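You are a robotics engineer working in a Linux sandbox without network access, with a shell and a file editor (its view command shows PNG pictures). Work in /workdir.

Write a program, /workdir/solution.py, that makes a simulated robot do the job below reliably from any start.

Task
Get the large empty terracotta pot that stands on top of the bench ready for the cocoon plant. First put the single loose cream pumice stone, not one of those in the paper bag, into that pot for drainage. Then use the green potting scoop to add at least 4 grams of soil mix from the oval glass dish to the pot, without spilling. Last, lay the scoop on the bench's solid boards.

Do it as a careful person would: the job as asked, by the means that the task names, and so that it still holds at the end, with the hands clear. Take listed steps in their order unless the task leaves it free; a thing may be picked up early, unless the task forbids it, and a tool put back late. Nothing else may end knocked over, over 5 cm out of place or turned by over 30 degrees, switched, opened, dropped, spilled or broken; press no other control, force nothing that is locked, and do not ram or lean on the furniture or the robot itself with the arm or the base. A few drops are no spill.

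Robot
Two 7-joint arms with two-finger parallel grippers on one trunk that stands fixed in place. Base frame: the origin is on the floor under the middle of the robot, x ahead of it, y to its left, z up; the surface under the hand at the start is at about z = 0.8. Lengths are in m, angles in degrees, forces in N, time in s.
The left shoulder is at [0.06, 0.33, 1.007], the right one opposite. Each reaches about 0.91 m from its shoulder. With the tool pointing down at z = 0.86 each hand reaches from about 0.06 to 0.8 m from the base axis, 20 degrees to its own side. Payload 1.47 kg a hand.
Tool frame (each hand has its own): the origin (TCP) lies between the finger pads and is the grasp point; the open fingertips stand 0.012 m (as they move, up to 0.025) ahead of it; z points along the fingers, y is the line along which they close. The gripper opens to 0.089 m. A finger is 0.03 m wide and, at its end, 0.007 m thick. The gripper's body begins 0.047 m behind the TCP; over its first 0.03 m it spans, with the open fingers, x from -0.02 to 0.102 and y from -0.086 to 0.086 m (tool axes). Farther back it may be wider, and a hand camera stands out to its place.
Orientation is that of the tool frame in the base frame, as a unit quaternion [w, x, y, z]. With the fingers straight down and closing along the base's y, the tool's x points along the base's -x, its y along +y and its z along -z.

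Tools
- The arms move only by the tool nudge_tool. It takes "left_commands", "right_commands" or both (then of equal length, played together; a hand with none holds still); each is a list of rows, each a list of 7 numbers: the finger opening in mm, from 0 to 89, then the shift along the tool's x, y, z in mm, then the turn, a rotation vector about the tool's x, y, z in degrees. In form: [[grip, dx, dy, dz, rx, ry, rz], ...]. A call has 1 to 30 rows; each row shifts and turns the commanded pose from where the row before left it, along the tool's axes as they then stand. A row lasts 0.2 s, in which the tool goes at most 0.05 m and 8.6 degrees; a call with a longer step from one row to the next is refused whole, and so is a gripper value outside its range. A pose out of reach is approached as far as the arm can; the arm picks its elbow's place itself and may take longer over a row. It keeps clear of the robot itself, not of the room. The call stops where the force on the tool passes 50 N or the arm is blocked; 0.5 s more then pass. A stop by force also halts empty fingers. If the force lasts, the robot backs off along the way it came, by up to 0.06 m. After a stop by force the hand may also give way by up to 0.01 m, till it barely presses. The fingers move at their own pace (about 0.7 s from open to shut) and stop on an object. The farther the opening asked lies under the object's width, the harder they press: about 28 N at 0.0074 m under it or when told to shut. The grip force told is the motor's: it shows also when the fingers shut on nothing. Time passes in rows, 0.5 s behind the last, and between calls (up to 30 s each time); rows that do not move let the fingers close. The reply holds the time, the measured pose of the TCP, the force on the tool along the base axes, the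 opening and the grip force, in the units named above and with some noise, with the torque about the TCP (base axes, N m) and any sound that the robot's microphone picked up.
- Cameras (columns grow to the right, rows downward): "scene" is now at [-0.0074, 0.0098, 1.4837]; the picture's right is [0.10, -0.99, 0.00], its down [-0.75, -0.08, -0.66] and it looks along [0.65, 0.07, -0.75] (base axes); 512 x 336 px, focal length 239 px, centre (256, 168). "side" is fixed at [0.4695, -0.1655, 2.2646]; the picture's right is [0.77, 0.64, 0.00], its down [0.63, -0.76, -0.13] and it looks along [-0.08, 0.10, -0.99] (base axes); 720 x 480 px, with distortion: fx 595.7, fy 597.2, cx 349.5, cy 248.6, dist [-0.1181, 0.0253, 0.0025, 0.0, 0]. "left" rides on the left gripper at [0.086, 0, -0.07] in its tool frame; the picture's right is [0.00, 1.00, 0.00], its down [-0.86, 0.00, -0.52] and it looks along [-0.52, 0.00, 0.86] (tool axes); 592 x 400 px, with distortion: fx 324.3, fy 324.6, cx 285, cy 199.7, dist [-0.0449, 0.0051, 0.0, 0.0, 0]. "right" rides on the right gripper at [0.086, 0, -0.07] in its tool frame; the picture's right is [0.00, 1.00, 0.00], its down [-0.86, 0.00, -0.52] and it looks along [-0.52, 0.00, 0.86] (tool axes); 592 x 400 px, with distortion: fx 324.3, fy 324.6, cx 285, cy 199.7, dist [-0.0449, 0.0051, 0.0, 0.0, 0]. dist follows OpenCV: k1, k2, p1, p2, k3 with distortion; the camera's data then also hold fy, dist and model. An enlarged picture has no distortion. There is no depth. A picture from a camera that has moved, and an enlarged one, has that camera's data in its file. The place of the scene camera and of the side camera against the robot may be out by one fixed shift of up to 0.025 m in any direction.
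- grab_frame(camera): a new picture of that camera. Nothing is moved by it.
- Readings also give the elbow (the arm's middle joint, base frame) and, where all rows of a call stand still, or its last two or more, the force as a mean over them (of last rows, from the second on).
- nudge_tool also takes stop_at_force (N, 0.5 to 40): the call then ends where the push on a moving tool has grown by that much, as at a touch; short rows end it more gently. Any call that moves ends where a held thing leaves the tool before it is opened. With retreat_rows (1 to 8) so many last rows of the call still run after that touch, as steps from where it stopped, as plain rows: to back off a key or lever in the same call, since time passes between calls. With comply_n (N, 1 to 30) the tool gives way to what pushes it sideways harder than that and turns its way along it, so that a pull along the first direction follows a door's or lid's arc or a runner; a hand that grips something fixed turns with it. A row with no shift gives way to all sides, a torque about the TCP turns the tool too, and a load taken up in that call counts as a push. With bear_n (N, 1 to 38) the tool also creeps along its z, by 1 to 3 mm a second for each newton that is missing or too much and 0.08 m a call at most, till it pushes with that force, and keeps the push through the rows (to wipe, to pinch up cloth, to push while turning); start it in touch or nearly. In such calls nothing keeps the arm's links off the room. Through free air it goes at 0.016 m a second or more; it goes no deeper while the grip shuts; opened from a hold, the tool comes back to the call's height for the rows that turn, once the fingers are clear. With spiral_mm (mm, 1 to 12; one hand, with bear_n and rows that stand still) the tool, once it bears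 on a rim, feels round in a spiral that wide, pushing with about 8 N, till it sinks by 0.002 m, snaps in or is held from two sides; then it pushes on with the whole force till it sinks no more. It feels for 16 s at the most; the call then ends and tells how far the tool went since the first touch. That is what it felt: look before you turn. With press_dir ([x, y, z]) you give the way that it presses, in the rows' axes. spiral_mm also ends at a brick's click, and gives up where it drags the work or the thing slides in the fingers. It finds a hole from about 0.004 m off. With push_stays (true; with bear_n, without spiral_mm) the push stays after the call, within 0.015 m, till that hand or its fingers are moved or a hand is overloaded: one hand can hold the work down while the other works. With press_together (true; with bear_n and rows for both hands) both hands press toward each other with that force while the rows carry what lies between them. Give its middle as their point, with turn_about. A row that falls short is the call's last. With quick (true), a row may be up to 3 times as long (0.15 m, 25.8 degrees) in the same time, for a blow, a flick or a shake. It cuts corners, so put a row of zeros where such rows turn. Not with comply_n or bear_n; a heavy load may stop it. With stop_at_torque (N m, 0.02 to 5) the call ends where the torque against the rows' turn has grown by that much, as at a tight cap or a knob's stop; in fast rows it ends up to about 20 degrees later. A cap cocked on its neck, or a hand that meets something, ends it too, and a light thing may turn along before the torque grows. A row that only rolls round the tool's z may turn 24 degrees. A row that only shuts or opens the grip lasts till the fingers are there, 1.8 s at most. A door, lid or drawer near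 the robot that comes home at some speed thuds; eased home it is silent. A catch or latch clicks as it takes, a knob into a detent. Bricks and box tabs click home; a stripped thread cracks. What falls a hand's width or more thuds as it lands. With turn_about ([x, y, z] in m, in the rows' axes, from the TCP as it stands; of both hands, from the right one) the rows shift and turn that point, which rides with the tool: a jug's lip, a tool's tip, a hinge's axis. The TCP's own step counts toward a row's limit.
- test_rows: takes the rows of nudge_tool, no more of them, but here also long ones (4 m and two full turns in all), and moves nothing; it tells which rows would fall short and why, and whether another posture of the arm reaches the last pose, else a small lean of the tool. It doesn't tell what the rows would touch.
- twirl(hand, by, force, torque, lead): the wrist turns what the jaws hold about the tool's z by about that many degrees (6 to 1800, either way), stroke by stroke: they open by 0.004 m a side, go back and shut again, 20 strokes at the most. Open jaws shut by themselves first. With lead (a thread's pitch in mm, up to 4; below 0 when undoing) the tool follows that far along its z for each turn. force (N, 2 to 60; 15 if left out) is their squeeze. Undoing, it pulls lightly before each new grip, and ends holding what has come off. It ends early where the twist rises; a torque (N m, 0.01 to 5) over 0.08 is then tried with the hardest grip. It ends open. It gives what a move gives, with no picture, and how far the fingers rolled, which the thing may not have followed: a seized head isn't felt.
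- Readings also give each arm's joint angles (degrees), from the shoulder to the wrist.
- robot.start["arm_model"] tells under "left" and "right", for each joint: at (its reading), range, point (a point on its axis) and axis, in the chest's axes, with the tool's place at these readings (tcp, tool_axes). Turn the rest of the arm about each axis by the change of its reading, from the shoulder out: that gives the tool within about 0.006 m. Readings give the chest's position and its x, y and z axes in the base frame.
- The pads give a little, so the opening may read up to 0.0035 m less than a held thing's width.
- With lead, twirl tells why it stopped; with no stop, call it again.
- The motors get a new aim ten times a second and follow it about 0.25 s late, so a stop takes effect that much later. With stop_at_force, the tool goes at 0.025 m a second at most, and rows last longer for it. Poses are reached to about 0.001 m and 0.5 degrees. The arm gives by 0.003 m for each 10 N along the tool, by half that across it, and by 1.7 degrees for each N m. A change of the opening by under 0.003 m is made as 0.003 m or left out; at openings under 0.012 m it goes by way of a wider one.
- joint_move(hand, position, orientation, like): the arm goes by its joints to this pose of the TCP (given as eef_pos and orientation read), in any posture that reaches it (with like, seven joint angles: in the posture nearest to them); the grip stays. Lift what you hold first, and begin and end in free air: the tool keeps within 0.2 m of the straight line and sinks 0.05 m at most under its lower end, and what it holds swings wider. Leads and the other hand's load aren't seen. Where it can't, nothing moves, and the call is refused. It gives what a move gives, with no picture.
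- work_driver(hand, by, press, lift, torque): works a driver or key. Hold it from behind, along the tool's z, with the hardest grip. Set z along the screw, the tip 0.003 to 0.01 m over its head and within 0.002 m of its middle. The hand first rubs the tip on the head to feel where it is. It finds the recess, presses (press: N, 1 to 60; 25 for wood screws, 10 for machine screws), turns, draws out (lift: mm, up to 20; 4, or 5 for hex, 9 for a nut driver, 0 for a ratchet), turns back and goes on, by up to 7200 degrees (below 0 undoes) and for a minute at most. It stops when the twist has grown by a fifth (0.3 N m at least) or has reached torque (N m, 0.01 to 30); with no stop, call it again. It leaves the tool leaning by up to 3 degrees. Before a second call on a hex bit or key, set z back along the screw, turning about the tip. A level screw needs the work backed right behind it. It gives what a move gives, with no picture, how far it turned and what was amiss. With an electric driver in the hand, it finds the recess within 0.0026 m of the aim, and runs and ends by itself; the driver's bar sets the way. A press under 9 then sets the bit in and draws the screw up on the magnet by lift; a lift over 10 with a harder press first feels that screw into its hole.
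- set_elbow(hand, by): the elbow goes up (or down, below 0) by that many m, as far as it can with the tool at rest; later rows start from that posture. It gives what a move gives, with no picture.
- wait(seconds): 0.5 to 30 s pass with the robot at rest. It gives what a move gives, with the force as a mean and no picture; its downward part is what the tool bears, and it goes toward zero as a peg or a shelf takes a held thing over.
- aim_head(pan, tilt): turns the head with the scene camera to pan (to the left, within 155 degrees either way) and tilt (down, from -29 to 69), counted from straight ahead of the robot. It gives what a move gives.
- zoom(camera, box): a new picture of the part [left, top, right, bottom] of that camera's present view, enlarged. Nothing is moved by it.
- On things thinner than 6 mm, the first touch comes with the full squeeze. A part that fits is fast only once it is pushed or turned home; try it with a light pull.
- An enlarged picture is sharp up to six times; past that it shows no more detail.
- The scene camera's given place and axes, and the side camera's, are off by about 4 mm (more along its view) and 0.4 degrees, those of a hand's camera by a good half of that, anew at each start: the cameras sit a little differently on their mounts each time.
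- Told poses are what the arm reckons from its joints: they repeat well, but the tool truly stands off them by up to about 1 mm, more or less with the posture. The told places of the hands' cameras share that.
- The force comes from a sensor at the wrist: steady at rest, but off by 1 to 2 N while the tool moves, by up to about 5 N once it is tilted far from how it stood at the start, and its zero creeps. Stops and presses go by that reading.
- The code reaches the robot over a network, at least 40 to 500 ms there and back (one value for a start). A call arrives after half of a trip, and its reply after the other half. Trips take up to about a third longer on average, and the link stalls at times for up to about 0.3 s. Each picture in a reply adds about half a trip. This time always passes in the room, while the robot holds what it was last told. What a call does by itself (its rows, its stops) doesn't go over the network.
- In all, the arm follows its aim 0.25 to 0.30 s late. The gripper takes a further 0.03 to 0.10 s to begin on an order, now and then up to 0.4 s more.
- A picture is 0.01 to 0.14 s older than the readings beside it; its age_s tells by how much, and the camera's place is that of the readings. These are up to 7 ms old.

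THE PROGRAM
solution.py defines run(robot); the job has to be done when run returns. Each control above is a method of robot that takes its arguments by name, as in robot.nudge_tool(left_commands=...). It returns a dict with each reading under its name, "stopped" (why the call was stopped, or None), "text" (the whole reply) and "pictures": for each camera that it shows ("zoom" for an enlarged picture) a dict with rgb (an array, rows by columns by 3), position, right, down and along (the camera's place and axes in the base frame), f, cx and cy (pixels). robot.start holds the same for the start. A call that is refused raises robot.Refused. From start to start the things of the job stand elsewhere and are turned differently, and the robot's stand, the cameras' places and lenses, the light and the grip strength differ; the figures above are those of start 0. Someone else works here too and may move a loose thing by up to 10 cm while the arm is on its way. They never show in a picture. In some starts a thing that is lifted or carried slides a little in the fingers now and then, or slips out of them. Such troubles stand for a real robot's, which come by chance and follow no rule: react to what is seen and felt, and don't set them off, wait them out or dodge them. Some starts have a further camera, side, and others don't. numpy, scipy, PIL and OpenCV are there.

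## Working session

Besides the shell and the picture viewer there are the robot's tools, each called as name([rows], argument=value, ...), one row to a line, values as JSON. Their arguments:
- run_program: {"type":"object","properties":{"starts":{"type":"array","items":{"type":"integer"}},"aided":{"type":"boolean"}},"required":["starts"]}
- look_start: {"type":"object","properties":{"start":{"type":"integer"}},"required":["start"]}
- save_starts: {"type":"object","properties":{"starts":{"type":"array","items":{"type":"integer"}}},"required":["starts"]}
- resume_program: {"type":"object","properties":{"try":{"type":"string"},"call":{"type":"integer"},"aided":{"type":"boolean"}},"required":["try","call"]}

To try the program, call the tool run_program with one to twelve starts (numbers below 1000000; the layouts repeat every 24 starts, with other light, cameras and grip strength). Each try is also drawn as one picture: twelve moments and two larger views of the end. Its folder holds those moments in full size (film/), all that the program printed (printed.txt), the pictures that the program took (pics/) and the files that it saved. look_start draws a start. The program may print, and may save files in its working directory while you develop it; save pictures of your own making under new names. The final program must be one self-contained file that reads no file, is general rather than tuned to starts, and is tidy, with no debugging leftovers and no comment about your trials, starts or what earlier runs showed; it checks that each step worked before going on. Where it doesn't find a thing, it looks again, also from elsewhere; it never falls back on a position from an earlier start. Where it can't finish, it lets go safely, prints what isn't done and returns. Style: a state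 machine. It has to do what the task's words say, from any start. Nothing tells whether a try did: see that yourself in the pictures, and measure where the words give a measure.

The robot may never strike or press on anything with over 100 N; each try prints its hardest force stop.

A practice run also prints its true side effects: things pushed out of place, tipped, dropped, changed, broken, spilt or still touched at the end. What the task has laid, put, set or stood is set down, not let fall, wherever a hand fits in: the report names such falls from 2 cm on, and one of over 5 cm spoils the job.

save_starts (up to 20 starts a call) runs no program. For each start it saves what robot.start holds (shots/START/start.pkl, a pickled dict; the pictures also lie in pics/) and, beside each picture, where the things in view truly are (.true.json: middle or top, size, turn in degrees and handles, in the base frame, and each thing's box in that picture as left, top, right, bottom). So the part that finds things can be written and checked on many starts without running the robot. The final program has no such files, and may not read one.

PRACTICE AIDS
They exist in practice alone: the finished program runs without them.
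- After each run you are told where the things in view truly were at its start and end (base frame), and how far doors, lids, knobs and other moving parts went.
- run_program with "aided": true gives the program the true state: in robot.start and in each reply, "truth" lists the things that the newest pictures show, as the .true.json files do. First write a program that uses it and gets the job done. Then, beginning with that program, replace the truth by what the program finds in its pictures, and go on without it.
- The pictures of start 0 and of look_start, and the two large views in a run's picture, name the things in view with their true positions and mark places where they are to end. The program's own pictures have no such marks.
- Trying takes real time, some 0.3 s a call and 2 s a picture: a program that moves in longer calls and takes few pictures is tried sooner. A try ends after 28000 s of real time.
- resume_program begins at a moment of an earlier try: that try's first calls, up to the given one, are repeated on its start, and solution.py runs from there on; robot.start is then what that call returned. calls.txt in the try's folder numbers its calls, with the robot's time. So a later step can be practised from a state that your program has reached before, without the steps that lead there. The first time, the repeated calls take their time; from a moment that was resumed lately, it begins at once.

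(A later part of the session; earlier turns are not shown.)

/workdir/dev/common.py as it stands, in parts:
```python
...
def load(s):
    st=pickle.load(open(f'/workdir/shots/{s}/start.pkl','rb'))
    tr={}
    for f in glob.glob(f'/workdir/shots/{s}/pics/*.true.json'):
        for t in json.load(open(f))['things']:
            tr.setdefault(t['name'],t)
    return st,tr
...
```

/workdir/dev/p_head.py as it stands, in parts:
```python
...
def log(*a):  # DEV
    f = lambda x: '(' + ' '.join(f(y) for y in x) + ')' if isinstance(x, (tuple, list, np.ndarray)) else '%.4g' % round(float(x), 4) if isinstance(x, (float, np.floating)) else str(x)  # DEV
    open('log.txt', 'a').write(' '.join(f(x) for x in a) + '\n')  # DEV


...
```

run_program(starts=[336,337,338,339,340,341,342,343,344,345,346,347])

```text
start 336: the program ran to its end; ended at 328 s after 188 calls; force stops 0; side effects: none; picture: runs/033_start336/film.png
truly, at the start (base frame, m): pumice stone middle [0.36, 0.382, 0.811], turned -6.0 degrees; large terracotta pot middle [0.388, -0.229, 0.849], turned -116.0 degrees; green potting scoop middle [0.402, -0.37, 0.804], turned 9.0 degrees; oval glass dish middle [0.39, 0.1, 0.826], turned -90.0 degrees; potting bench top [0.46, 0.05, 0.8], turned -90.0 degrees; cream glazed pot middle [0.575, -0.335, 0.858], turned -90.0 degrees; cocoon plant leaf middle [0.528, -0.028, 0.805], turned 40.0 degrees; cocoon plant leaf middle [0.583, 0.041, 0.805], turned -70.0 degrees; shrivelled leaf middle [0.543, -0.182, 0.803], turned -55.0 degrees; sprung prong of the tweezer spoon middle [0.565, 0.261, 0.805], turned to -0.0 degrees (shut 0.0, open 15.0); pebble cup middle [0.575, -0.495, 0.838], turned -90.0 degrees; cocoon plant leaf middle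 [0.572, -0.103, 0.805], turned -140.0 degrees; tool drawer middle [0.416, 0.05, 0.705], slid to 0.0 (shut 0.0, open 0.32); tweezer spoon middle [0.581, 0.285, 0.805], turned 70.0 degrees
truly, at the end (base frame, m): pumice stone middle [0.378, -0.207, 0.818], turned 19.0 degrees; large terracotta pot middle [0.388, -0.229, 0.849], turned -116.0 degrees; green potting scoop middle [0.388, -0.431, 0.804], turned 60.0 degrees; oval glass dish middle [0.39, 0.1, 0.826], turned -90.0 degrees; potting bench top [0.46, 0.05, 0.8], turned -90.0 degrees; lid middle [0.6, 0.605, 0.894], turned -90.0 degrees; pebble cup middle [0.575, -0.495, 0.838], turned -90.0 degrees; fertiliser jar middle [0.6, 0.605, 0.849], turned -90.0 degrees; cream glazed pot middle [0.575, -0.335, 0.858], turned -90.0 degrees; fertiliser saucer middle [0.625, 0.44, 0.809], turned -90.0 degrees; kitchen scale tare button middle [0.509, 0.74, 0.819], slid to -0.0 (shut 0.0, open 0.002); moisture meter middle [0.675, -0.668, 0.813], turned -90.0 degrees; pot saucer middle [0.575, -0.71, 0.81], turned -90.0 degrees; tweezer spoon middle [0.581, 0.285, 0.805], turned 70.0 degrees; sprung prong of the tweezer spoon middle [0.565, 0.261, 0.805], turned to -0.0 degrees (shut 0.0, open 15.0)
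truly, parts that move: sprung prong of the tweezer spoon turns from 0 (shut) to 15 (open) degrees: -0 at the start, -0 to -0 on the way, -0 at the end; tool drawer slides from 0 (shut) to 320 (open) mm: 0 at the start, 0 to 0 on the way, 0 at the end; cloth drawer slides from 0 (shut) to 320 (open) mm: 0 at the start, 0 to 0 on the way, 0 at the end; kitchen scale tare button slides from 0 (shut) to 2 (open) mm: -0 at the start, -0 to -0 on the way, -0 at the end; label drawer slides from 0 (shut) to 320 (open) mm: 0 at the start, 0 to 0 on the way, 0 at the end
dig: the right hand lost what it held
pour: the right hand lost what it held
soil area 52.2 poured 14.6 {'survey': 4, 'pick_scoop': 4, 'dig': 3, 'recover': 2, 'fetch_scoop': 2, 'pour': 2, 'lay_scoop': 2}
Done: the stone and the soil mix are in the pot, and the scoop lies on the bench.

start 337: the program ran to its end; ended at 184 s after 96 calls; force stops 0; side effects: none; picture: runs/033_start337/film.png
truly, at the start (base frame, m): pumice stone middle [0.357, 0.313, 0.811], turned -39.0 degrees; large terracotta pot middle [0.408, -0.222, 0.849], turned 143.0 degrees; green potting scoop middle [0.343, -0.392, 0.804], turned -148.0 degrees; oval glass dish middle [0.361, 0.105, 0.826], turned -88.0 degrees; potting bench top [0.46, 0.05, 0.8], turned -90.0 degrees; cocoon plant leaf middle [0.528, -0.028, 0.805], turned 40.0 degrees; cream glazed pot middle [0.575, -0.335, 0.858], turned -90.0 degrees; cocoon plant leaf middle [0.583, 0.041, 0.805], turned -70.0 degrees; shrivelled leaf middle [0.543, -0.182, 0.803], turned -55.0 degrees; cocoon plant leaf middle [0.572, -0.103, 0.805], turned -140.0 degrees; sprung prong of the tweezer spoon middle [0.565, 0.261, 0.805], turned to -0.0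 degrees (shut 0.0, open 15.0)
truly, at the end (base frame, m): pumice stone middle [0.39, -0.242, 0.815], turned -101.0 degrees; large terracotta pot middle [0.408, -0.222, 0.849], turned 143.0 degrees; green potting scoop middle [0.359, -0.422, 0.804], turned 60.0 degrees; oval glass dish middle [0.361, 0.105, 0.826], turned -88.0 degrees; potting bench top [0.46, 0.05, 0.8], turned -90.0 degrees; lid middle [0.6, 0.605, 0.894], turned -90.0 degrees; pebble cup middle [0.575, -0.495, 0.838], turned -90.0 degrees; fertiliser jar middle [0.6, 0.605, 0.849], turned -90.0 degrees; cream glazed pot middle [0.575, -0.335, 0.858], turned -90.0 degrees; fertiliser saucer middle [0.625, 0.44, 0.809], turned -90.0 degrees; kitchen scale tare button middle [0.509, 0.74, 0.819], slid to -0.0 (shut 0.0, open 0.002); moisture meter middle [0.675, -0.668, 0.813], turned -90.0 degrees; pot saucer middle [0.575, -0.71, 0.81], turned -90.0 degrees; tweezer spoon middle [0.581, 0.285, 0.805], turned 70.0 degrees; sprung prong of the tweezer spoon middle [0.565, 0.261, 0.805], turned to -0.0 degrees (shut 0.0, open 15.0)
truly, parts that move: sprung prong of the tweezer spoon turns from 0 (shut) to 15 (open) degrees: -0 at the start, -0 to -0 on the way, -0 at the end; kitchen scale tare button slides from 0 (shut) to 2 (open) mm: -0 at the start, -0 to -0 on the way, -0 at the end; tool drawer slides from 0 (shut) to 320 (open) mm: 0 at the start, 0 to 0 on the way, 0 at the end; label drawer slides from 0 (shut) to 320 (open) mm: 0 at the start, 0 to 0 on the way, 0 at the end; cloth drawer slides from 0 (shut) to 320 (open) mm: 0 at the start, 0 to 0 on the way, 0 at the end
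soil area 38.2 poured 15.8 {'survey': 2}
Done: the stone and the soil mix are in the pot, and the scoop lies on the bench.

start 338: the program ran to its end; ended at 157 s after 85 calls; force stops 0; side effects: none; picture: runs/033_start338/film.png
truly, at the start (base frame, m): pumice stone middle [0.346, 0.275, 0.811], turned -63.0 degrees; large terracotta pot middle [0.45, -0.2, 0.849], turned -90.0 degrees; green potting scoop middle [0.341, -0.435, 0.804], turned -72.0 degrees; oval glass dish middle [0.44, 0.05, 0.826], turned -90.0 degrees; potting bench top [0.51, 0.0, 0.8], turned -90.0 degrees
truly, at the end (base frame, m): pumice stone middle [0.428, -0.217, 0.815], turned -64.0 degrees; large terracotta pot middle [0.45, -0.2, 0.849], turned -90.0 degrees; green potting scoop middle [0.386, -0.433, 0.804], turned 60.0 degrees; oval glass dish middle [0.44, 0.05, 0.826], turned -90.0 degrees; potting bench top [0.51, 0.0, 0.8], turned -90.0 degrees; lid middle [0.65, 0.555, 0.894], turned -90.0 degrees; pebble cup middle [0.625, -0.545, 0.838], turned -90.0 degrees; cream glazed pot middle [0.625, -0.385, 0.858], turned -90.0 degrees; fertiliser jar middle [0.65, 0.555, 0.849], turned -90.0 degrees; kitchen scale tare button middle [0.559, 0.69, 0.819], slid to -0.0 (shut 0.0, open 0.002); fertiliser saucer middle [0.675, 0.39, 0.809], turned -90.0 degrees
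truly, parts that move: kitchen scale tare button slides from 0 (shut) to 2 (open) mm: -0 at the start, -0 to -0 on the way, -0 at the end; tool drawer slides from 0 (shut) to 320 (open) mm: 0 at the start, 0 to 0 on the way, 0 at the end; sprung prong of the tweezer spoon turns from 0 (shut) to 15 (open) degrees: -0 at the start, -0 to -0 on the way, -0 at the end; label drawer slides from 0 (shut) to 320 (open) mm: 0 at the start, 0 to 0 on the way, 0 at the end; cloth drawer slides from 0 (shut) to 320 (open) mm: 0 at the start, 0 to 0 on the way, 0 at the end
soil area 31.4 poured 11.3 {'survey': 2}
Done: the stone and the soil mix are in the pot, and the scoop lies on the bench.

start 339: the program ran to its end; ended at 140 s after 85 calls; force stops 0; side effects: none; picture: runs/033_start339/film.png
truly, at the start (base frame, m): pumice stone middle [0.517, 0.529, 0.811], turned -99.0 degrees; large terracotta pot middle [0.371, -0.214, 0.849], turned 37.0 degrees; green potting scoop middle [0.425, -0.437, 0.804], turned 32.0 degrees; oval glass dish middle [0.44, 0.1, 0.826], turned -90.0 degrees; potting bench top [0.51, 0.05, 0.8], turned -90.0 degrees
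truly, at the end (base frame, m): pumice stone middle [0.372, -0.208, 0.818], turned -166.0 degrees; large terracotta pot middle [0.371, -0.214, 0.849], turned 37.0 degrees; green potting scoop middle [0.381, -0.436, 0.804], turned 60.0 degrees; oval glass dish middle [0.44, 0.1, 0.826], turned -90.0 degrees; potting bench top [0.51, 0.05, 0.8], turned -90.0 degrees; lid middle [0.65, 0.605, 0.894], turned -90.0 degrees; pebble cup middle [0.625, -0.495, 0.838], turned -90.0 degrees; fertiliser jar middle [0.65, 0.605, 0.849], turned -90.0 degrees; cream glazed pot middle [0.625, -0.335, 0.858], turned -90.0 degrees; fertiliser saucer middle [0.675, 0.44, 0.809], turned -90.0 degrees; kitchen scale tare button middle [0.559, 0.74, 0.819], slid to -0.0 (shut 0.0, open 0.002)
truly, parts that move: kitchen scale tare button slides from 0 (shut) to 2 (open) mm: -0 at the start, -0 to -0 on the way, -0 at the end; label drawer slides from 0 (shut) to 320 (open) mm: 0 at the start, 0 to 0 on the way, 0 at the end; sprung prong of the tweezer spoon turns from 0 (shut) to 15 (open) degrees: -0 at the start, -0 to -0 on the way, -0 at the end; tool drawer slides from 0 (shut) to 320 (open) mm: 0 at the start, 0 to 0 on the way, 0 at the end; cloth drawer slides from 0 (shut) to 320 (open) mm: 0 at the start, 0 to 0 on the way, 0 at the end; meter needle turns from -48 (shut) to 48 (open) degrees: -46 at the start, -46 to -46 on the way, -46 at the end
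soil area 40.2 poured 13.0 {'survey': 2}
Done: the stone and the soil mix are in the pot, and the scoop lies on the bench.

start 340: the program ran to its end; ended at 143 s after 85 calls; force stops 0; side effects: none; picture: runs/033_start340/film.png
truly, at the start (base frame, m): pumice stone middle [0.514, 0.363, 0.811], turned 177.0 degrees; large terracotta pot middle [0.418, -0.123, 0.849], turned -176.0 degrees; green potting scoop middle [0.348, -0.296, 0.804], turned 154.0 degrees; oval glass dish middle [0.398, 0.137, 0.826], turned -90.0 degrees; potting bench top [0.51, 0.05, 0.8], turned -90.0 degrees; cocoon plant leaf middle [0.578, -0.028, 0.805], turned 40.0 degrees; cocoon plant leaf middle [0.633, 0.041, 0.805], turned -70.0 degrees; sprung prong of the tweezer spoon middle [0.615, 0.261, 0.805], turned to -0.0 degrees (shut 0.0, open 15.0); shrivelled leaf middle [0.593, -0.182, 0.803], turned -55.0 degrees
truly, at the end (base frame, m): pumice stone middle [0.443, -0.121, 0.818], turned 51.0 degrees; large terracotta pot middle [0.418, -0.123, 0.849], turned -176.0 degrees; green potting scoop middle [0.382, -0.371, 0.804], turned 60.0 degrees; oval glass dish middle [0.398, 0.137, 0.826], turned -90.0 degrees; potting bench top [0.51, 0.05, 0.8], turned -90.0 degrees; lid middle [0.65, 0.605, 0.894], turned -90.0 degrees; pebble cup middle [0.625, -0.495, 0.838], turned -90.0 degrees; fertiliser jar middle [0.65, 0.605, 0.849], turned -90.0 degrees; cream glazed pot middle [0.625, -0.335, 0.858], turned -90.0 degrees; fertiliser saucer middle [0.675, 0.44, 0.809], turned -90.0 degrees; kitchen scale tare button middle [0.559, 0.74, 0.819], slid to -0.0 (shut 0.0, open 0.002)
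truly, parts that move: sprung prong of the tweezer spoon turns from 0 (shut) to 15 (open) degrees: -0 at the start, -0 to -0 on the way, -0 at the end; kitchen scale tare button slides from 0 (shut) to 2 (open) mm: -0 at the start, -0 to -0 on the way, -0 at the end; tool drawer slides from 0 (shut) to 320 (open) mm: 0 at the start, 0 to 0 on the way, 0 at the end; label drawer slides from 0 (shut) to 320 (open) mm: 0 at the start, 0 to 0 on the way, 0 at the end; cloth drawer slides from 0 (shut) to 320 (open) mm: 0 at the start, 0 to 0 on the way, 0 at the end
soil area 33.5 poured 13.0 {'survey': 2}
Done: the stone and the soil mix are in the pot, and the scoop lies on the bench.

start 341: the program ran to its end; ended at 180 s after 85 calls; force stops 0; side effects: none; picture: runs/033_start341/film.png
truly, at the start (base frame, m): pumice stone middle [0.286, 0.346, 0.811], turned 179.0 degrees; large terracotta pot middle [0.359, -0.159, 0.849], turned 82.0 degrees; green potting scoop middle [0.329, -0.382, 0.804], turned 8.0 degrees; oval glass dish middle [0.324, 0.122, 0.826], turned -104.0 degrees; potting bench top [0.46, 0.05, 0.8], turned -90.0 degrees; cocoon plant leaf middle [0.528, -0.028, 0.805], turned 40.0 degrees; cocoon plant leaf middle [0.583, 0.041, 0.805], turned -70.0 degrees; sprung prong of the tweezer spoon middle [0.565, 0.261, 0.805], turned to -0.0 degrees (shut 0.0, open 15.0); cocoon plant leaf middle [0.572, -0.103, 0.805], turned -140.0 degrees; tool drawer middle [0.416, 0.05, 0.705], slid to 0.0 (shut 0.0, open 0.32)
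truly, at the end (base frame, m): pumice stone middle [0.36, -0.161, 0.818], turned 130.0 degrees; large terracotta pot middle [0.359, -0.159, 0.849], turned 82.0 degrees; green potting scoop middle [0.328, -0.397, 0.804], turned 60.0 degrees; oval glass dish middle [0.324, 0.122, 0.826], turned -104.0 degrees; potting bench top [0.46, 0.05, 0.8], turned -90.0 degrees; lid middle [0.6, 0.605, 0.894], turned -90.0 degrees; pebble cup middle [0.575, -0.495, 0.838], turned -90.0 degrees; fertiliser jar middle [0.6, 0.605, 0.849], turned -90.0 degrees; cream glazed pot middle [0.575, -0.335, 0.858], turned -90.0 degrees; fertiliser saucer middle [0.625, 0.44, 0.809], turned -90.0 degrees; kitchen scale tare button middle [0.509, 0.74, 0.819], slid to -0.0 (shut 0.0, open 0.002); tweezer spoon middle [0.581, 0.285, 0.805], turned 70.0 degrees; moisture meter middle [0.675, -0.668, 0.813], turned -90.0 degrees; pot saucer middle [0.575, -0.71, 0.81], turned -90.0 degrees; sprung prong of the tweezer spoon middle [0.565, 0.261, 0.805], turned to -0.0 degrees (shut 0.0, open 15.0)
truly, parts that move: sprung prong of the tweezer spoon turns from 0 (shut) to 15 (open) degrees: -0 at the start, -0 to -0 on the way, -0 at the end; tool drawer slides from 0 (shut) to 320 (open) mm: 0 at the start, 0 to 0 on the way, 0 at the end; kitchen scale tare button slides from 0 (shut) to 2 (open) mm: -0 at the start, -0 to -0 on the way, -0 at the end; label drawer slides from 0 (shut) to 320 (open) mm: 0 at the start, 0 to 0 on the way, 0 at the end; cloth drawer slides from 0 (shut) to 320 (open) mm: 0 at the start, 0 to 0 on the way, 0 at the end
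soil area 29.7 poured 11.5 {'survey': 2}
Done: the stone and the soil mix are in the pot, and the scoop lies on the bench.

start 342: the program ran to its end; ended at 148 s after 85 calls; force stops 0; side effects: none; picture: runs/033_start342/film.png
truly, at the start (base frame, m): pumice stone middle [0.468, 0.358, 0.811], turned 89.0 degrees; large terracotta pot middle [0.471, -0.194, 0.849], turned -80.0 degrees; green potting scoop middle [0.395, -0.336, 0.804], turned -19.0 degrees; oval glass dish middle [0.369, 0.105, 0.826], turned -80.0 degrees; potting bench top [0.51, 0.05, 0.8], turned -90.0 degrees; cream glazed pot middle [0.625, -0.335, 0.858], turned -90.0 degrees; shrivelled leaf middle [0.593, -0.182, 0.803], turned -55.0 degrees; cocoon plant leaf middle [0.578, -0.028, 0.805], turned 40.0 degrees; cocoon plant leaf middle [0.622, -0.103, 0.805], turned -140.0 degrees; cocoon plant leaf middle [0.633, 0.041, 0.805], turned -70.0 degrees; pebble cup middle [0.625, -0.495, 0.838], turned -90.0 degrees
truly, at the end (base frame, m): pumice stone middle [0.465, -0.198, 0.818], turned 37.0 degrees; large terracotta pot middle [0.47, -0.194, 0.849], turned -80.0 degrees; green potting scoop middle [0.393, -0.335, 0.804], turned 120.0 degrees; oval glass dish middle [0.369, 0.105, 0.826], turned -80.0 degrees; potting bench top [0.51, 0.05, 0.8], turned -90.0 degrees; lid middle [0.65, 0.605, 0.894], turned -90.0 degrees; pebble cup middle [0.625, -0.495, 0.838], turned -90.0 degrees; fertiliser jar middle [0.65, 0.605, 0.849], turned -90.0 degrees; cream glazed pot middle [0.625, -0.335, 0.858], turned -90.0 degrees; fertiliser saucer middle [0.675, 0.44, 0.809], turned -90.0 degrees; kitchen scale tare button middle [0.559, 0.74, 0.819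], slid to -0.0 (shut 0.0, open 0.002)
truly, parts that move: kitchen scale tare button slides from 0 (shut) to 2 (open) mm: -0 at the start, -0 to -0 on the way, -0 at the end; sprung prong of the tweezer spoon turns from 0 (shut) to 15 (open) degrees: -0 at the start, -0 to -0 on the way, -0 at the end; label drawer slides from 0 (shut) to 320 (open) mm: 0 at the start, 0 to 0 on the way, 0 at the end; tool drawer slides from 0 (shut) to 320 (open) mm: 0 at the start, 0 to 0 on the way, 0 at the end; cloth drawer slides from 0 (shut) to 320 (open) mm: 0 at the start, 0 to 0 on the way, 0 at the end
soil area 37.5 poured 11.9 {'survey': 2}
Done: the stone and the soil mix are in the pot, and the scoop lies on the bench.

start 343: the program ran to its end; ended at 202 s after 117 calls; force stops 0; side effects: none; picture: runs/033_start343/film.png
truly, at the start (base frame, m): pumice stone middle [0.336, 0.402, 0.811], turned -177.0 degrees; large terracotta pot middle [0.387, -0.175, 0.849], turned 113.0 degrees; green potting scoop middle [0.453, -0.373, 0.804], turned 50.0 degrees; oval glass dish middle [0.44, 0.15, 0.826], turned -90.0 degrees; potting bench top [0.51, 0.1, 0.8], turned -90.0 degrees; cocoon plant leaf middle [0.578, 0.023, 0.805], turned 40.0 degrees; cocoon plant leaf middle [0.633, 0.091, 0.805], turned -70.0 degrees
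truly, at the end (base frame, m): pumice stone middle [0.404, -0.163, 0.815], turned 102.0 degrees; large terracotta pot middle [0.387, -0.175, 0.849], turned 113.0 degrees; green potting scoop middle [0.465, -0.438, 0.804], turned 60.0 degrees; oval glass dish middle [0.44, 0.15, 0.826], turned -90.0 degrees; potting bench top [0.51, 0.1, 0.8], turned -90.0 degrees; lid middle [0.65, 0.655, 0.894], turned -90.0 degrees; pebble cup middle [0.625, -0.445, 0.838], turned -90.0 degrees; fertiliser jar middle [0.65, 0.655, 0.849], turned -90.0 degrees; cream glazed pot middle [0.625, -0.285, 0.858], turned -90.0 degrees; fertiliser saucer middle [0.675, 0.49, 0.809], turned -90.0 degrees; pot saucer middle [0.625, -0.66, 0.81], turned -90.0 degrees; tweezer spoon middle [0.631, 0.335, 0.805], turned 70.0 degrees; sprung prong of the tweezer spoon middle [0.615, 0.311, 0.805], turned to -0.0 degrees (shut 0.0, open 15.0)
truly, parts that move: sprung prong of the tweezer spoon turns from 0 (shut) to 15 (open) degrees: -0 at the start, -0 to -0 on the way, -0 at the end; label drawer slides from 0 (shut) to 320 (open) mm: 0 at the start, 0 to 0 on the way, 0 at the end; tool drawer slides from 0 (shut) to 320 (open) mm: 0 at the start, 0 to 0 on the way, 0 at the end; cloth drawer slides from 0 (shut) to 320 (open) mm: 0 at the start, 0 to 0 on the way, 0 at the end; meter needle turns from -48 (shut) to 48 (open) degrees: -46 at the start, -46 to -46 on the way, -46 at the end
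pick_scoop: the right hand lost what it held
pick_scoop: the right hand lost what it held
soil area 34.4 poured 13.2 {'survey': 4, 'pick_scoop': 3, 'recover': 2}
Done: the stone and the soil mix are in the pot, and the scoop lies on the bench.

start 344: the program ran to its end; ended at 206 s after 124 calls; force stops 0; side effects: none; picture: runs/033_start344/film.png
truly, at the start (base frame, m): pumice stone middle [0.534, 0.436, 0.811], turned 17.0 degrees; large terracotta pot middle [0.4, -0.15, 0.849], turned -90.0 degrees; green potting scoop middle [0.4, -0.41, 0.804], turned -135.0 degrees; oval glass dish middle [0.368, 0.12, 0.826], turned 86.0 degrees; potting bench top [0.46, 0.05, 0.8], turned -90.0 degrees; cream glazed pot middle [0.575, -0.335, 0.858], turned -90.0 degrees; shrivelled leaf middle [0.543, -0.182, 0.803], turned -55.0 degrees; cocoon plant leaf middle [0.572, -0.103, 0.805], turned -140.0 degrees; pebble cup middle [0.575, -0.495, 0.838], turned -90.0 degrees; cocoon plant leaf middle [0.528, -0.028, 0.805], turned 40.0 degrees; cocoon plant leaf middle [0.583, 0.041, 0.805], turned -70.0 degrees; sprung prong of the tweezer spoon middle [0.565, 0.261, 0.805], turned to -0.0 degrees (shut 0.0, open 15.0)
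truly, at the end (base frame, m): pumice stone middle [0.399, -0.151, 0.818], turned -25.0 degrees; large terracotta pot middle [0.4, -0.15, 0.849], turned -90.0 degrees; green potting scoop middle [0.402, -0.407, 0.804], turned 60.0 degrees; oval glass dish middle [0.368, 0.12, 0.826], turned 86.0 degrees; potting bench top [0.46, 0.05, 0.8], turned -90.0 degrees; lid middle [0.6, 0.605, 0.894], turned -90.0 degrees; pebble cup middle [0.575, -0.495, 0.838], turned -90.0 degrees; fertiliser jar middle [0.6, 0.605, 0.849], turned -90.0 degrees; cream glazed pot middle [0.575, -0.335, 0.858], turned -90.0 degrees; fertiliser saucer middle [0.625, 0.44, 0.809], turned -90.0 degrees; kitchen scale tare button middle [0.509, 0.74, 0.819], slid to -0.0 (shut 0.0, open 0.002); tweezer spoon middle [0.581, 0.285, 0.805], turned 70.0 degrees; moisture meter middle [0.675, -0.668, 0.813], turned -90.0 degrees; pot saucer middle [0.575, -0.71, 0.81], turned -90.0 degrees; sprung prong of the tweezer spoon middle [0.565, 0.261, 0.805], turned to -0.0 degrees (shut 0.0, open 15.0)
truly, parts that move: sprung prong of the tweezer spoon turns from 0 (shut) to 15 (open) degrees: -0 at the start, -0 to -0 on the way, -0 at the end; kitchen scale tare button slides from 0 (shut) to 2 (open) mm: -0 at the start, -0 to -0 on the way, -0 at the end; tool drawer slides from 0 (shut) to 320 (open) mm: 0 at the start, 0 to 0 on the way, 0 at the end; label drawer slides from 0 (shut) to 320 (open) mm: 0 at the start, 0 to 0 on the way, 0 at the end; cloth drawer slides from 0 (shut) to 320 (open) mm: 0 at the start, 0 to 0 on the way, 0 at the end
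pick_scoop: the right hand lost what it held
lay_scoop: the right hand lost what it held
soil area 30.7 poured 15.3 {'survey': 4, 'pick_scoop': 3, 'recover': 2, 'lay_scoop': 2}
Done: the stone and the soil mix are in the pot, and the scoop lies on the bench.

start 345: the program ran to its end; ended at 146 s after 85 calls; force stops 0; side effects: none; picture: runs/033_start345/film.png
truly, at the start (base frame, m): pumice stone middle [0.534, 0.181, 0.811], turned 48.0 degrees; large terracotta pot middle [0.339, -0.145, 0.849], turned 70.0 degrees; green potting scoop middle [0.318, -0.29, 0.804], turned -179.0 degrees; oval glass dish middle [0.319, 0.122, 0.826], turned 97.0 degrees; potting bench top [0.46, 0.05, 0.8], turned -90.0 degrees; cocoon plant leaf middle [0.528, -0.028, 0.805], turned 40.0 degrees; cocoon plant leaf middle [0.583, 0.041, 0.805], turned -70.0 degrees; sprung prong of the tweezer spoon middle [0.565, 0.261, 0.805], turned to -0.0 degrees (shut 0.0, open 15.0); cocoon plant leaf middle [0.572, -0.103, 0.805], turned -140.0 degrees; tool drawer middle [0.416, 0.05, 0.705], slid to 0.0 (shut 0.0, open 0.32); tweezer spoon middle [0.581, 0.285, 0.805], turned 70.0 degrees; cream glazed pot middle [0.575, -0.335, 0.858], turned -90.0 degrees
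truly, at the end (base frame, m): pumice stone middle [0.338, -0.141, 0.818], turned 82.0 degrees; large terracotta pot middle [0.339, -0.145, 0.849], turned 70.0 degrees; green potting scoop middle [0.331, -0.332, 0.804], turned 60.0 degrees; oval glass dish middle [0.319, 0.122, 0.826], turned 97.0 degrees; potting bench top [0.46, 0.05, 0.8], turned -90.0 degrees; lid middle [0.6, 0.605, 0.894], turned -90.0 degrees; pebble cup middle [0.575, -0.495, 0.838], turned -90.0 degrees; fertiliser jar middle [0.6, 0.605, 0.849], turned -90.0 degrees; cream glazed pot middle [0.575, -0.335, 0.858], turned -90.0 degrees; fertiliser saucer middle [0.625, 0.44, 0.809], turned -90.0 degrees; kitchen scale tare button middle [0.509, 0.74, 0.819], slid to -0.0 (shut 0.0, open 0.002); moisture meter middle [0.675, -0.668, 0.813], turned -90.0 degrees; tweezer spoon middle [0.581, 0.285, 0.805], turned 70.0 degrees; pot saucer middle [0.575, -0.71, 0.81], turned -90.0 degrees; sprung prong of the tweezer spoon middle [0.565, 0.261, 0.805], turned to -0.0 degrees (shut 0.0, open 15.0)
truly, parts that move: sprung prong of the tweezer spoon turns from 0 (shut) to 15 (open) degrees: -0 at the start, -0 to -0 on the way, -0 at the end; tool drawer slides from 0 (shut) to 320 (open) mm: 0 at the start, 0 to 0 on the way, 0 at the end; kitchen scale tare button slides from 0 (shut) to 2 (open) mm: -0 at the start, -0 to -0 on the way, -0 at the end; cloth drawer slides from 0 (shut) to 320 (open) mm: 0 at the start, 0 to 0 on the way, 0 at the end
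soil area 24.7 poured 14.5 {'survey': 2}
Done: the stone and the soil mix are in the pot, and the scoop lies on the bench.

start 346: the program ran to its end; ended at 156 s after 96 calls; force stops 0; side effects: none; picture: runs/033_start346/film.png
truly, at the start (base frame, m): pumice stone middle [0.52, 0.449, 0.811], turned -158.0 degrees; large terracotta pot middle [0.423, -0.209, 0.849], turned 23.0 degrees; green potting scoop middle [0.332, -0.459, 0.804], turned -97.0 degrees; oval glass dish middle [0.39, 0.05, 0.826], turned -90.0 degrees; potting bench top [0.46, 0.0, 0.8], turned -90.0 degrees; cocoon plant leaf middle [0.528, -0.078, 0.805], turned 40.0 degrees; cocoon plant leaf middle [0.583, -0.009, 0.805], turned -70.0 degrees; tool drawer middle [0.416, 0.0, 0.705], slid to 0.0 (shut 0.0, open 0.32)
truly, at the end (base frame, m): pumice stone middle [0.431, -0.203, 0.815], turned 79.0 degrees; large terracotta pot middle [0.423, -0.209, 0.849], turned 23.0 degrees; green potting scoop middle [0.33, -0.462, 0.804], turned 60.0 degrees; oval glass dish middle [0.39, 0.05, 0.826], turned -90.0 degrees; potting bench top [0.46, 0.0, 0.8], turned -90.0 degrees; lid middle [0.6, 0.555, 0.894], turned -90.0 degrees; pebble cup middle [0.575, -0.545, 0.838], turned -90.0 degrees; cream glazed pot middle [0.575, -0.385, 0.858], turned -90.0 degrees; fertiliser jar middle [0.6, 0.555, 0.849], turned -90.0 degrees; kitchen scale tare button middle [0.509, 0.69, 0.819], slid to -0.0 (shut 0.0, open 0.002); fertiliser saucer middle [0.625, 0.39, 0.809], turned -90.0 degrees; moisture meter middle [0.675, -0.718, 0.813], turned -90.0 degrees
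truly, parts that move: tool drawer slides from 0 (shut) to 320 (open) mm: 0 at the start, 0 to 0 on the way, 0 at the end; kitchen scale tare button slides from 0 (shut) to 2 (open) mm: -0 at the start, -0 to -0 on the way, -0 at the end; sprung prong of the tweezer spoon turns from 0 (shut) to 15 (open) degrees: -0 at the start, -0 to -0 on the way, -0 at the end; label drawer slides from 0 (shut) to 320 (open) mm: 0 at the start, 0 to 0 on the way, 0 at the end; cloth drawer slides from 0 (shut) to 320 (open) mm: 0 at the start, 0 to 0 on the way, 0 at the end
soil area 30.2 poured 12.6 {'survey': 2}
Done: the stone and the soil mix are in the pot, and the scoop lies on the bench.

start 347: the program ran to its end; ended at 176 s after 85 calls; force stops 0; side effects: none; picture: runs/033_start347/film.png
truly, at the start (base frame, m): pumice stone middle [0.512, 0.251, 0.811], turned -129.0 degrees; large terracotta pot middle [0.364, -0.155, 0.849], turned 37.0 degrees; green potting scoop middle [0.297, -0.418, 0.804], turned 106.0 degrees; oval glass dish middle [0.352, 0.081, 0.826], turned -180.0 degrees; potting bench top [0.46, 0.0, 0.8], turned -90.0 degrees; cream glazed pot middle [0.575, -0.385, 0.858], turned -90.0 degrees; cocoon plant leaf middle [0.528, -0.078, 0.805], turned 40.0 degrees; cocoon plant leaf middle [0.583, -0.009, 0.805], turned -70.0 degrees; shrivelled leaf middle [0.543, -0.232, 0.803], turned -55.0 degrees; sprung prong of the tweezer spoon middle [0.565, 0.211, 0.805], turned to -0.0 degrees (shut 0.0, open 15.0); tweezer spoon middle [0.581, 0.235, 0.805], turned 70.0 degrees; cocoon plant leaf middle [0.572, -0.153, 0.805], turned -140.0 degrees; tool drawer middle [0.416, 0.0, 0.705], slid to 0.0 (shut 0.0,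 open 0.32)
truly, at the end (base frame, m): pumice stone middle [0.365, -0.153, 0.818], turned -147.0 degrees; large terracotta pot middle [0.364, -0.155, 0.849], turned 37.0 degrees; green potting scoop middle [0.299, -0.417, 0.804], turned 92.0 degrees; oval glass dish middle [0.352, 0.081, 0.826], turned -180.0 degrees; potting bench top [0.46, 0.0, 0.8], turned -90.0 degrees; lid middle [0.6, 0.555, 0.894], turned -90.0 degrees; pebble cup middle [0.575, -0.545, 0.838], turned -90.0 degrees; cream glazed pot middle [0.575, -0.385, 0.858], turned -90.0 degrees; fertiliser jar middle [0.6, 0.555, 0.849], turned -90.0 degrees; kitchen scale tare button middle [0.509, 0.69, 0.819], slid to -0.0 (shut 0.0, open 0.002); fertiliser saucer middle [0.625, 0.39, 0.809], turned -90.0 degrees; moisture meter middle [0.675, -0.718, 0.813], turned -90.0 degrees
truly, parts that move: sprung prong of the tweezer spoon turns from 0 (shut) to 15 (open) degrees: -0 at the start, -0 to -0 on the way, -0 at the end; tool drawer slides from 0 (shut) to 320 (open) mm: 0 at the start, 0 to 0 on the way, 0 at the end; kitchen scale tare button slides from 0 (shut) to 2 (open) mm: -0 at the start, -0 to -0 on the way, -0 at the end; label drawer slides from 0 (shut) to 320 (open) mm: 0 at the start, 0 to 0 on the way, 0 at the end; cloth drawer slides from 0 (shut) to 320 (open) mm: 0 at the start, 0 to 0 on the way, 0 at the end
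soil area 41.5 poured 15.2 {'survey': 2}
Done: the stone and the soil mix are in the pot, and the scoop lies on the bench.
```

```bash
cd /workdir/runs; grep -c "carry fell" 033_*/log.txt | tr '\n' ' '; echo; for d in 033_*; do echo $d; grep -A2 "^carry" $d/log.txt | grep -v "^--" | awk '/^carry/{c=$0} /nudge/{print substr(c,1,60) " => " $0}' | sed -E 's/nudge t //; s/w 0.*\) \(/(/' | cut -c1-170 | head -4; done; grep -n -B8 -A3 "!!" 033_start336/log.txt | cut -c1-190
```

```text
033_start336/log.txt:0 033_start337/log.txt:0 033_start338/log.txt:0 033_start339/log.txt:0 033_start340/log.txt:0 033_start341/log.txt:0 033_start342/log.txt:0 033_start343/log.txt:0 033_start344/log.txt:0 033_start345/log.txt:0 033_start346/log.txt:0 033_start347/log.txt:0 
033_start336
carry (22.05 7.404 11.72 109 21.71 64.11 -96.2) =>   76.3 right (0.4408 -0.0291 0.9773) (50 -1 -20 120 24 59 -90) stopped in row 16 (right hand): the held thing left the 
carry (23.92 6.721 9.787 109.1 21.94 64.5 -95.86) =>   105.7 right (0.4445 0.0115 0.9801) (29 7 5 109 23 64 -96) None
carry (-18.64 -26.56 -18.86 142.9 19.58 65.99 -103.8) =>   187.5 right (0.3674 -0.4635 0.9733) (8 -35 -42 144 5 63 -90) None
carry (-18.64 -26.56 -18.86 142.9 19.58 65.99 -103.8) =>   189 right (0.3667 -0.4626 0.8795) (13 -26 -51 152 9 47 -100) None
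033_start337
carry (23.99 3.307 11.44 113.9 22.94 62.79 -95.47) =>   86.9 right (0.4168 -0.0806 0.9765) (36 -20 -4 143 12 37 -35) None
carry (23.99 3.307 11.44 113.9 22.94 62.79 -95.47) =>   89.5 right (0.4202 0.0133 0.9756) (46 3 -11 114 24 63 -97) None
carry (-20.38 -29.38 -18.73 148.2 32.55 69.46 -110.2) =>   160.5 right (0.3642 -0.413 0.9753) (-11 -32 -27 149 28 67 -106) None
carry (-20.38 -29.38 -18.73 148.2 32.55 69.46 -110.2) =>   162.1 right (0.3649 -0.4137 0.8805) (-6 -20 -32 156 36 54 -121) None
033_start338
carry (15.9 10.84 10.01 104.1 20.56 68.34 -102.3) =>   87.2 right (0.4951 -0.0401 0.9739) (60 14 -39 103 31 72 -110) None
carry (-12.26 -27.07 -23.99 144 23.28 64.71 -104.7) =>   134.6 right (0.3782 -0.444 0.9741) (11 -36 -44 145 8 61 -92) None
carry (-12.26 -27.07 -23.99 144 23.28 64.71 -104.7) =>   136.1 right (0.3793 -0.444 0.8796) (19 -27 -56 153 14 45 -104) None
033_start339
carry (19.3 14.65 11.98 99.63 19.49 67.2 -97.31) =>   74.2 right (0.4936 0.0066 0.9746) (30 14 -1 99 23 68 -100) None
carry (-17.5 -25.78 -19.15 143.1 21.28 66.43 -103.9) =>   119.1 right (0.3694 -0.4523 0.9697) (-13 -27 -23 144 19 66 -102) None
carry (-17.5 -25.78 -19.15 143.1 21.28 66.43 -103.9) =>   120.5 right (0.3706 -0.4525 0.8759) (-10 -17 -27 151 26 51 -113) None
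033_start340
carry (24.24 11.68 12.69 103.9 20.36 63.61 -92.55) =>   76.1 right (0.4532 0.044 0.9754) (89 23 -63 102 43 74 -107) None
carry (-11.49 -32.51 -15.21 150.2 27.94 62.51 -97.63) =>   121.1 right (0.3803 -0.3744 0.9699) (28 -51 -50 152 -6 56 -69) None
carry (-11.49 -32.51 -15.21 150.2 27.94 62.51 -97.63) =>   122.6 right (0.381 -0.3745 0.8775) (34 -43 -64 160 -8 40 -78) None
033_start341
carry (29.61 1.077 16.6 115.3 7.146 61.63 -77.5) =>   96.3 right (0.3807 0.0355 0.9753) (38 1 8 115 8 62 -78) None
carry (-17.99 -42.49 -6.046 151.9 8.24 69.06 -85.25) =>   149.1 right (0.3232 -0.4052 0.9759) (-9 -44 -13 152 3 69 -80) None
carry (-17.99 -42.49 -6.046 151.9 8.24 69.06 -85.25) =>   150.9 right (0.3238 -0.4051 0.8822) (-8 -36 -16 164 3 50 -83) None
033_start342
carry (23.84 3.434 11.36 114 22.41 62.56 -95.33) =>   79.6 right (0.4229 0.0114 0.9735) (75 5 -42 113 27 64 -99) None
carry (37.43 -13.72 -50.05 126.7 10.6 81.58 -133.3) =>   125.3 right (0.4 -0.3488 0.9684) (49 -19 -60 127 6 81 -129) None
carry (37.43 -13.72 -50.05 126.7 10.6 81.58 -133.3) =>   126.8 right (0.401 -0.3496 0.874) (55 -2 -70 134 19 69 -145) None
033_start343
carry (23.32 21.73 13.31 90.43 17.58 67.08 -91.02) =>   129.1 right (0.4989 0.0633 0.9738) (34 21 0 90 23 68 -94) None
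carry (-3.778 -11.41 -24.99 130.8 30.04 62.97 -102.6) =>   177.9 right (0.464 -0.4383 0.9756) (-4 -11 -25 131 30 63 -102) None
carry (-3.778 -11.41 -24.99 130.8 30.04 62.97 -102.6) =>   179.5 right (0.4643 -0.4392 0.8826) (-3 -2 -26 137 40 52 -116) None
033_start344
carry (31.19 7.44 15.46 107.5 -3.378 65.49 -71.83) =>   106.3 right (0.4231 -0.0533 0.9736) (22 -3 15 119 0 63 -29) None
carry (31.19 7.44 15.46 107.5 -3.378 65.49 -71.83) =>   108.5 right (0.418 0.0313 0.9725) (26 8 20 108 -4 65 -71) None
carry (1.574 -21.42 -16.38 136.5 2.388 64.69 -104.7) =>   152.6 right (0.4141 -0.4048 0.9742) (-9 -20 -7 136 6 65 -108) None
carry (1.574 -21.42 -16.38 136.5 2.388 64.69 -104.7) =>   154.1 right (0.4144 -0.4046 0.8809) (-8 -13 -8 146 8 48 -111) None
033_start345
carry (32.84 -1.494 10.49 118.8 15.62 60.31 -84.65) =>   78.3 right (0.374 0.0294 0.9735) (106 -2 -62 119 13 60 -83) None
carry (-15.28 -47.86 -3.262 156.8 19.24 68.73 -84) =>   124.1 right (0.3256 -0.3419 0.9745) (29 -62 -39 157 -17 68 -50) None
carry (-15.28 -47.86 -3.262 156.8 19.24 68.73 -84) =>   125.8 right (0.3248 -0.342 0.8806) (27 -56 -50 168 -26 51 -54) None
033_start346
carry (19.84 2.333 7.26 114.5 22.87 66.28 -102.6) =>   74.5 right (0.447 -0.0713 0.9771) (74 -6 -48 122 20 59 -91) None
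carry (19.84 2.333 7.26 114.5 22.87 66.28 -102.6) =>   75.5 right (0.4469 -0.0462 0.9758) (74 4 -48 114 26 68 -105) None
carry (-23.76 -28.27 -25.41 146.1 24.79 72.58 -115.5) =>   137.7 right (0.3268 -0.4672 0.9668) (5 -41 -50 147 7 68 -99) None
carry (-23.76 -28.27 -25.41 146.1 24.79 72.58 -115.5) =>   139.1 right (0.3277 -0.4688 0.8734) (13 -33 -63 155 8 52 -110) None
033_start347
carry (24.99 -2.168 8.059 120 23.9 63.17 -98.3) =>   95.1 right (0.4042 -0.0173 0.9757) (44 -2 -11 120 23 63 -98) None
carry (-6.474 -30.67 -30.9 142.2 8.024 81.88 -123.5) =>   147.4 right (0.2971 -0.4363 0.9697) (-3 -32 -34 142 6 82 -122) None
carry (-6.474 -30.67 -30.9 142.2 8.024 81.88 -123.5) =>   149.3 right (0.2989 -0.4369 0.8757) (-1 -22 -40 152 9 65 -130) None
61-  nudge t 68.2 right (0.3883 -0.3718 0.8308) w 0.0336 F (0 0.2 -0.4) (12 -23 -25 176 5 1 -28) None
62-  nudge t 69.5 right (0.3883 -0.3718 0.8309) w 0.0097 F (0.2 0.1 -0.2) (12 -23 -25 176 5 1 -28) None
63-  nudge t 70.8 right (0.3882 -0.3713 0.851) w 0.0099 F (0.2 -0.4 -0.8) (6 -29 -19 175 3 8 -26) None
64-inward (0 0 0)
65-  nudge t 72.6 right (0.3881 -0.3722 0.983) w 0.0097 F (0.4 0.1 -0.8) (-1 -50 -10 162 1 42 -20) None
66-== dig 72.6
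67-carry (22.05 7.404 11.72 109 21.71 64.11 -96.2)
68-  nudge t 76.3 right (0.4408 -0.0291 0.9773) w 0 F (1.1 0.7 -0.2) (50 -1 -20 120 24 59 -90) stopped in row 16 (right hand): the held thing left the tool; the commanded pose is now the mea
69:!! the right hand lost what it held
70-== recover 76.3
71-  nudge t 78 right (0.4404 -0.0292 0.9769) w 0.0888 F (0.5 0 -0.6) (50 -1 -20 120 24 59 -90) None
72-== survey 78
--
118-  nudge t 146.6 right (0.4033 0.0293 0.9374) w 0.0085 F (0.2 0.3 -1) (9 6 26 120 35 56 -106) None
119-hold 0.771 (-0.0145 -0.002 0.0163) 31.51 -0.1176 load 11.38
120-  nudge t 148 right (0.4198 0.0503 0.9764) w 0.0085 F (0.5 0.6 -0.9) (10 9 26 111 31 62 -99) None
121-== pour 148
122-  nudge t 152.9 right (0.4239 -0.2797 0.9741) w 0.008 F (0.2 0.8 -0.6) (-11 -6 3 123 25 84 -136) None
123-pot 0.8837 (0.3856 -0.2283 0.898)
124-hold 0.7897 (-0.0164 -0.0024 0.0152) 34.6 -0.1019 load 11.77
125-  nudge t 159.2 right (0.389 -0.2306 0.9755) w 0 F (0.3 0.3 -0.2) (-13 -34 51 146 -22 61 -77) stopped in row 27 (right hand): the held thing left the tool; the commanded pose is now the 
126:!! the right hand lost what it held
127-== recover 159.2
128-  nudge t 160.6 right (0.3891 -0.2306 0.9755) w 0.0888 F (0.2 0.4 -0.4) (-13 -34 51 146 -22 61 -77) None
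129-== survey 160.6
```

View /workdir/runs/033_start336/film.png

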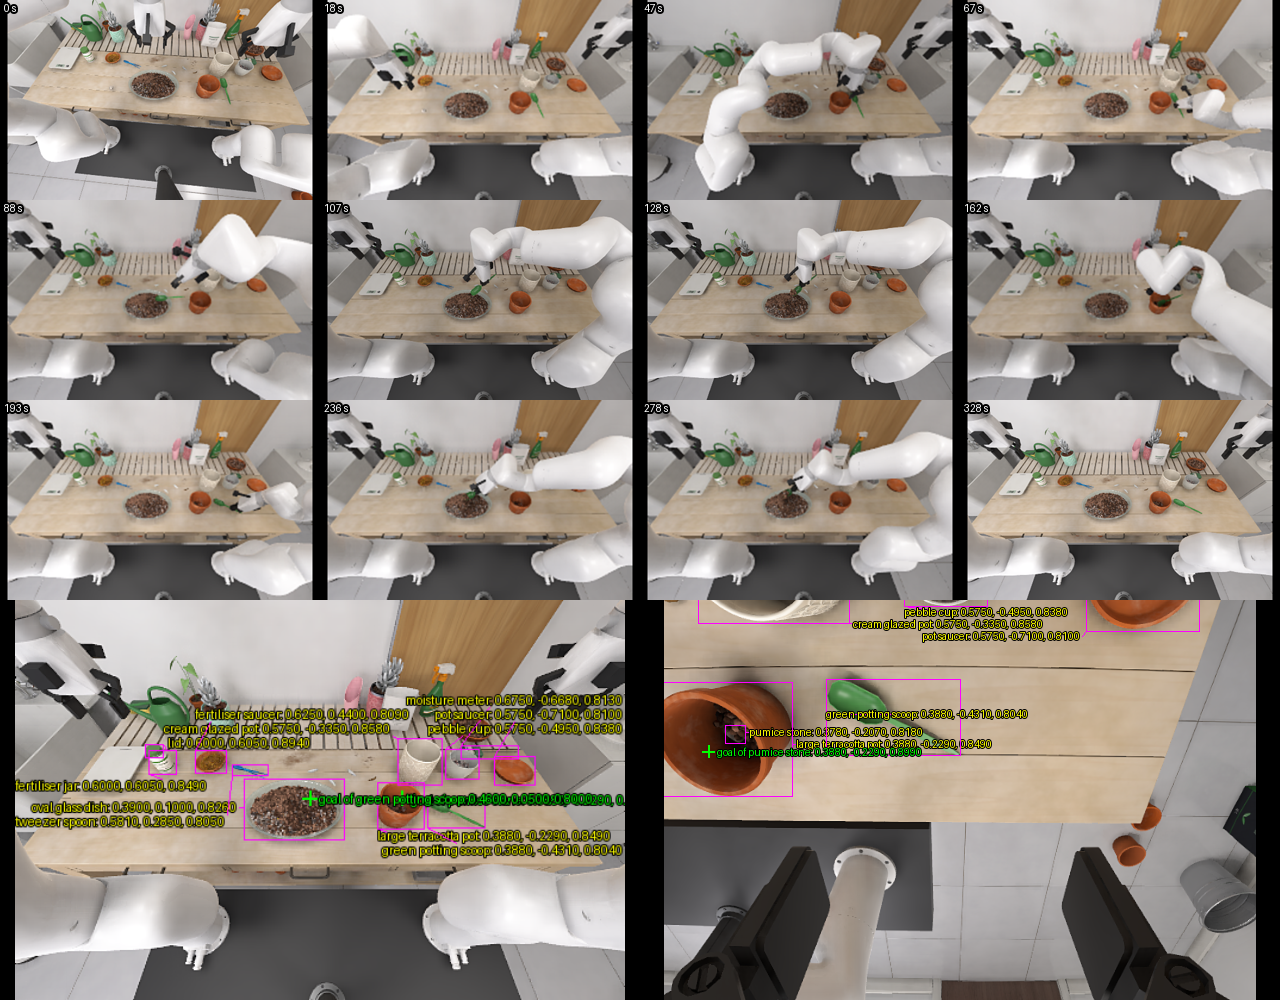

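```bash
cd /workdir; cat > dev/q9.py <<'EOF'
import sys,re,glob,pickle,numpy as np
st=pickle.load(open(sorted(glob.glob('/workdir/shots/*/start.pkl'))[0],'rb'))
rg=np.array(st['arm_model']['right']['range']); print(rg.tolist())
for d in sorted(glob.glob('/workdir/runs/%s_*'%sys.argv[1])):
    state=None; m={}
    for l in open(d+'/log.txt'):
        if l.startswith('=='): state=l.split()[1]
        if 'nudge' in l and 'right' in l:
            g=re.findall(r'\(([^()]*)\)',l)
            j=[x for x in g if len(x.split())==7]
            if not j: continue
            j=np.array(j[0].split(),float); mg=np.minimum(j-rg[:,0],rg[:,1]-j)
            if mg.min()<m.get(state,(999,))[0]: m[state]=(mg.min(),int(mg.argmin())+1)
    print(d[-12:],' '.join('%s:%d(j%d)'%(k,*v) for k,v in m.items() if k in('pick_scoop','dig','pour','lay_scoop')))
EOF
python dev/q9.py 033; python dev/q9.py 028; sed -n '/== pour/,/== lay/p' runs/033_start345/log.txt | cut -c1-160
```

```text
[[-175.0, 175.0], [-116.0, 118.0], [-175.0, 175.0], [-3.0, 181.0], [-175.0, 175.0], [-95.0, 178.0], [-175.0, 175.0]]
033_start336 pick_scoop:5(j4) dig:43(j7) pour:35(j4) lay_scoop:27(j4)
033_start337 pick_scoop:20(j7) dig:38(j4) pour:41(j4) lay_scoop:25(j4)
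033_start338 pick_scoop:10(j4) dig:49(j7) pour:43(j7) lay_scoop:26(j4)
033_start339 pick_scoop:22(j4) dig:57(j4) pour:39(j4) lay_scoop:27(j4)
033_start340 pick_scoop:25(j7) dig:54(j4) pour:60(j4) lay_scoop:20(j4)
033_start341 pick_scoop:4(j4) dig:40(j4) pour:44(j4) lay_scoop:13(j4)
033_start342 pick_scoop:5(j4) dig:44(j4) pour:41(j7) lay_scoop:17(j7)
033_start343 pick_scoop:29(j4) dig:62(j4) pour:47(j4) lay_scoop:43(j4)
033_start344 pick_scoop:26(j7) dig:46(j4) pour:45(j6) lay_scoop:27(j4)
033_start345 pick_scoop:29(j7) dig:37(j4) pour:44(j4) lay_scoop:9(j4)
033_start346 pick_scoop:18(j4) dig:37(j4) pour:42(j7) lay_scoop:25(j4)
033_start347 pick_scoop:29(j4) dig:38(j4) pour:48(j4) lay_scoop:27(j4)
[[-175.0, 175.0], [-116.0, 118.0], [-175.0, 175.0], [-3.0, 181.0], [-175.0, 175.0], [-95.0, 178.0], [-175.0, 175.0]]
028_start121 pick_scoop:19(j7) dig:39(j4) pour:37(j4) lay_scoop:25(j4)
028_start192 pick_scoop:5(j4) dig:42(j4) pour:36(j4) lay_scoop:30(j4)
028_start313 pick_scoop:19(j7) dig:40(j4) pour:39(j4) lay_scoop:24(j4)
028_start314 pick_scoop:10(j4) dig:41(j7) pour:45(j7) lay_scoop:26(j7)
028_start315 pick_scoop:22(j4) dig:41(j7) pour:36(j4) lay_scoop:36(j7)
028_start316 pick_scoop:26(j7) dig:53(j4) pour:54(j7) lay_scoop:21(j4)
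028_start317 pick_scoop:3(j4) dig:37(j4) pour:46(j4) lay_scoop:27(j4)
028_start318 pick_scoop:3(j4) dig:45(j4) pour:55(j7) lay_scoop:26(j4)
028_start319 pick_scoop:14(j4) dig:55(j4) pour:43(j4) lay_scoop:32(j4)
028_start320 pick_scoop:26(j7) dig:46(j4) pour:53(j7) lay_scoop:33(j4)
028_start321 pick_scoop:29(j7) dig:38(j4) pour:43(j4) lay_scoop:11(j4)
028_start322 pick_scoop:19(j4) dig:42(j4) pour:44(j7) lay_scoop:24(j4)
== pour 101.3
  nudge t 105.5 right (0.3799 -0.2116 0.9723) w 0.0095 F (-0.3 -0.1 -0.1) (69 -35 -50 137 -11 70 -91) None
pot 0.5556 (0.3392 -0.1418 0.898)
hold 0.9533 (0.0057 0.0016 0.0224) 15.82 -0.9939 load 14.49
  nudge t 112.5 right (0.3407 -0.1475 0.9922) w 0.0095 F (-0.1 -0.1 0.2) (69 -2 -2 130 -46 99 -39) None
  nudge t 117.3 right (0.3259 -0.1203 1.002) w 0.0095 F (0.1 -0.1 0.8) (75 14 -1 122 -51 115 -33) None
hold 0.9486 (0.0044 0.0014 0.0222) 15.55 -1.225 load 0
  nudge t 121.1 right (0.3729 -0.2032 0.9965) w 0.0095 F (0 0.2 -0.4) (67 -35 -40 136 -17 74 -82) None
== lay_scoop 121.1
```

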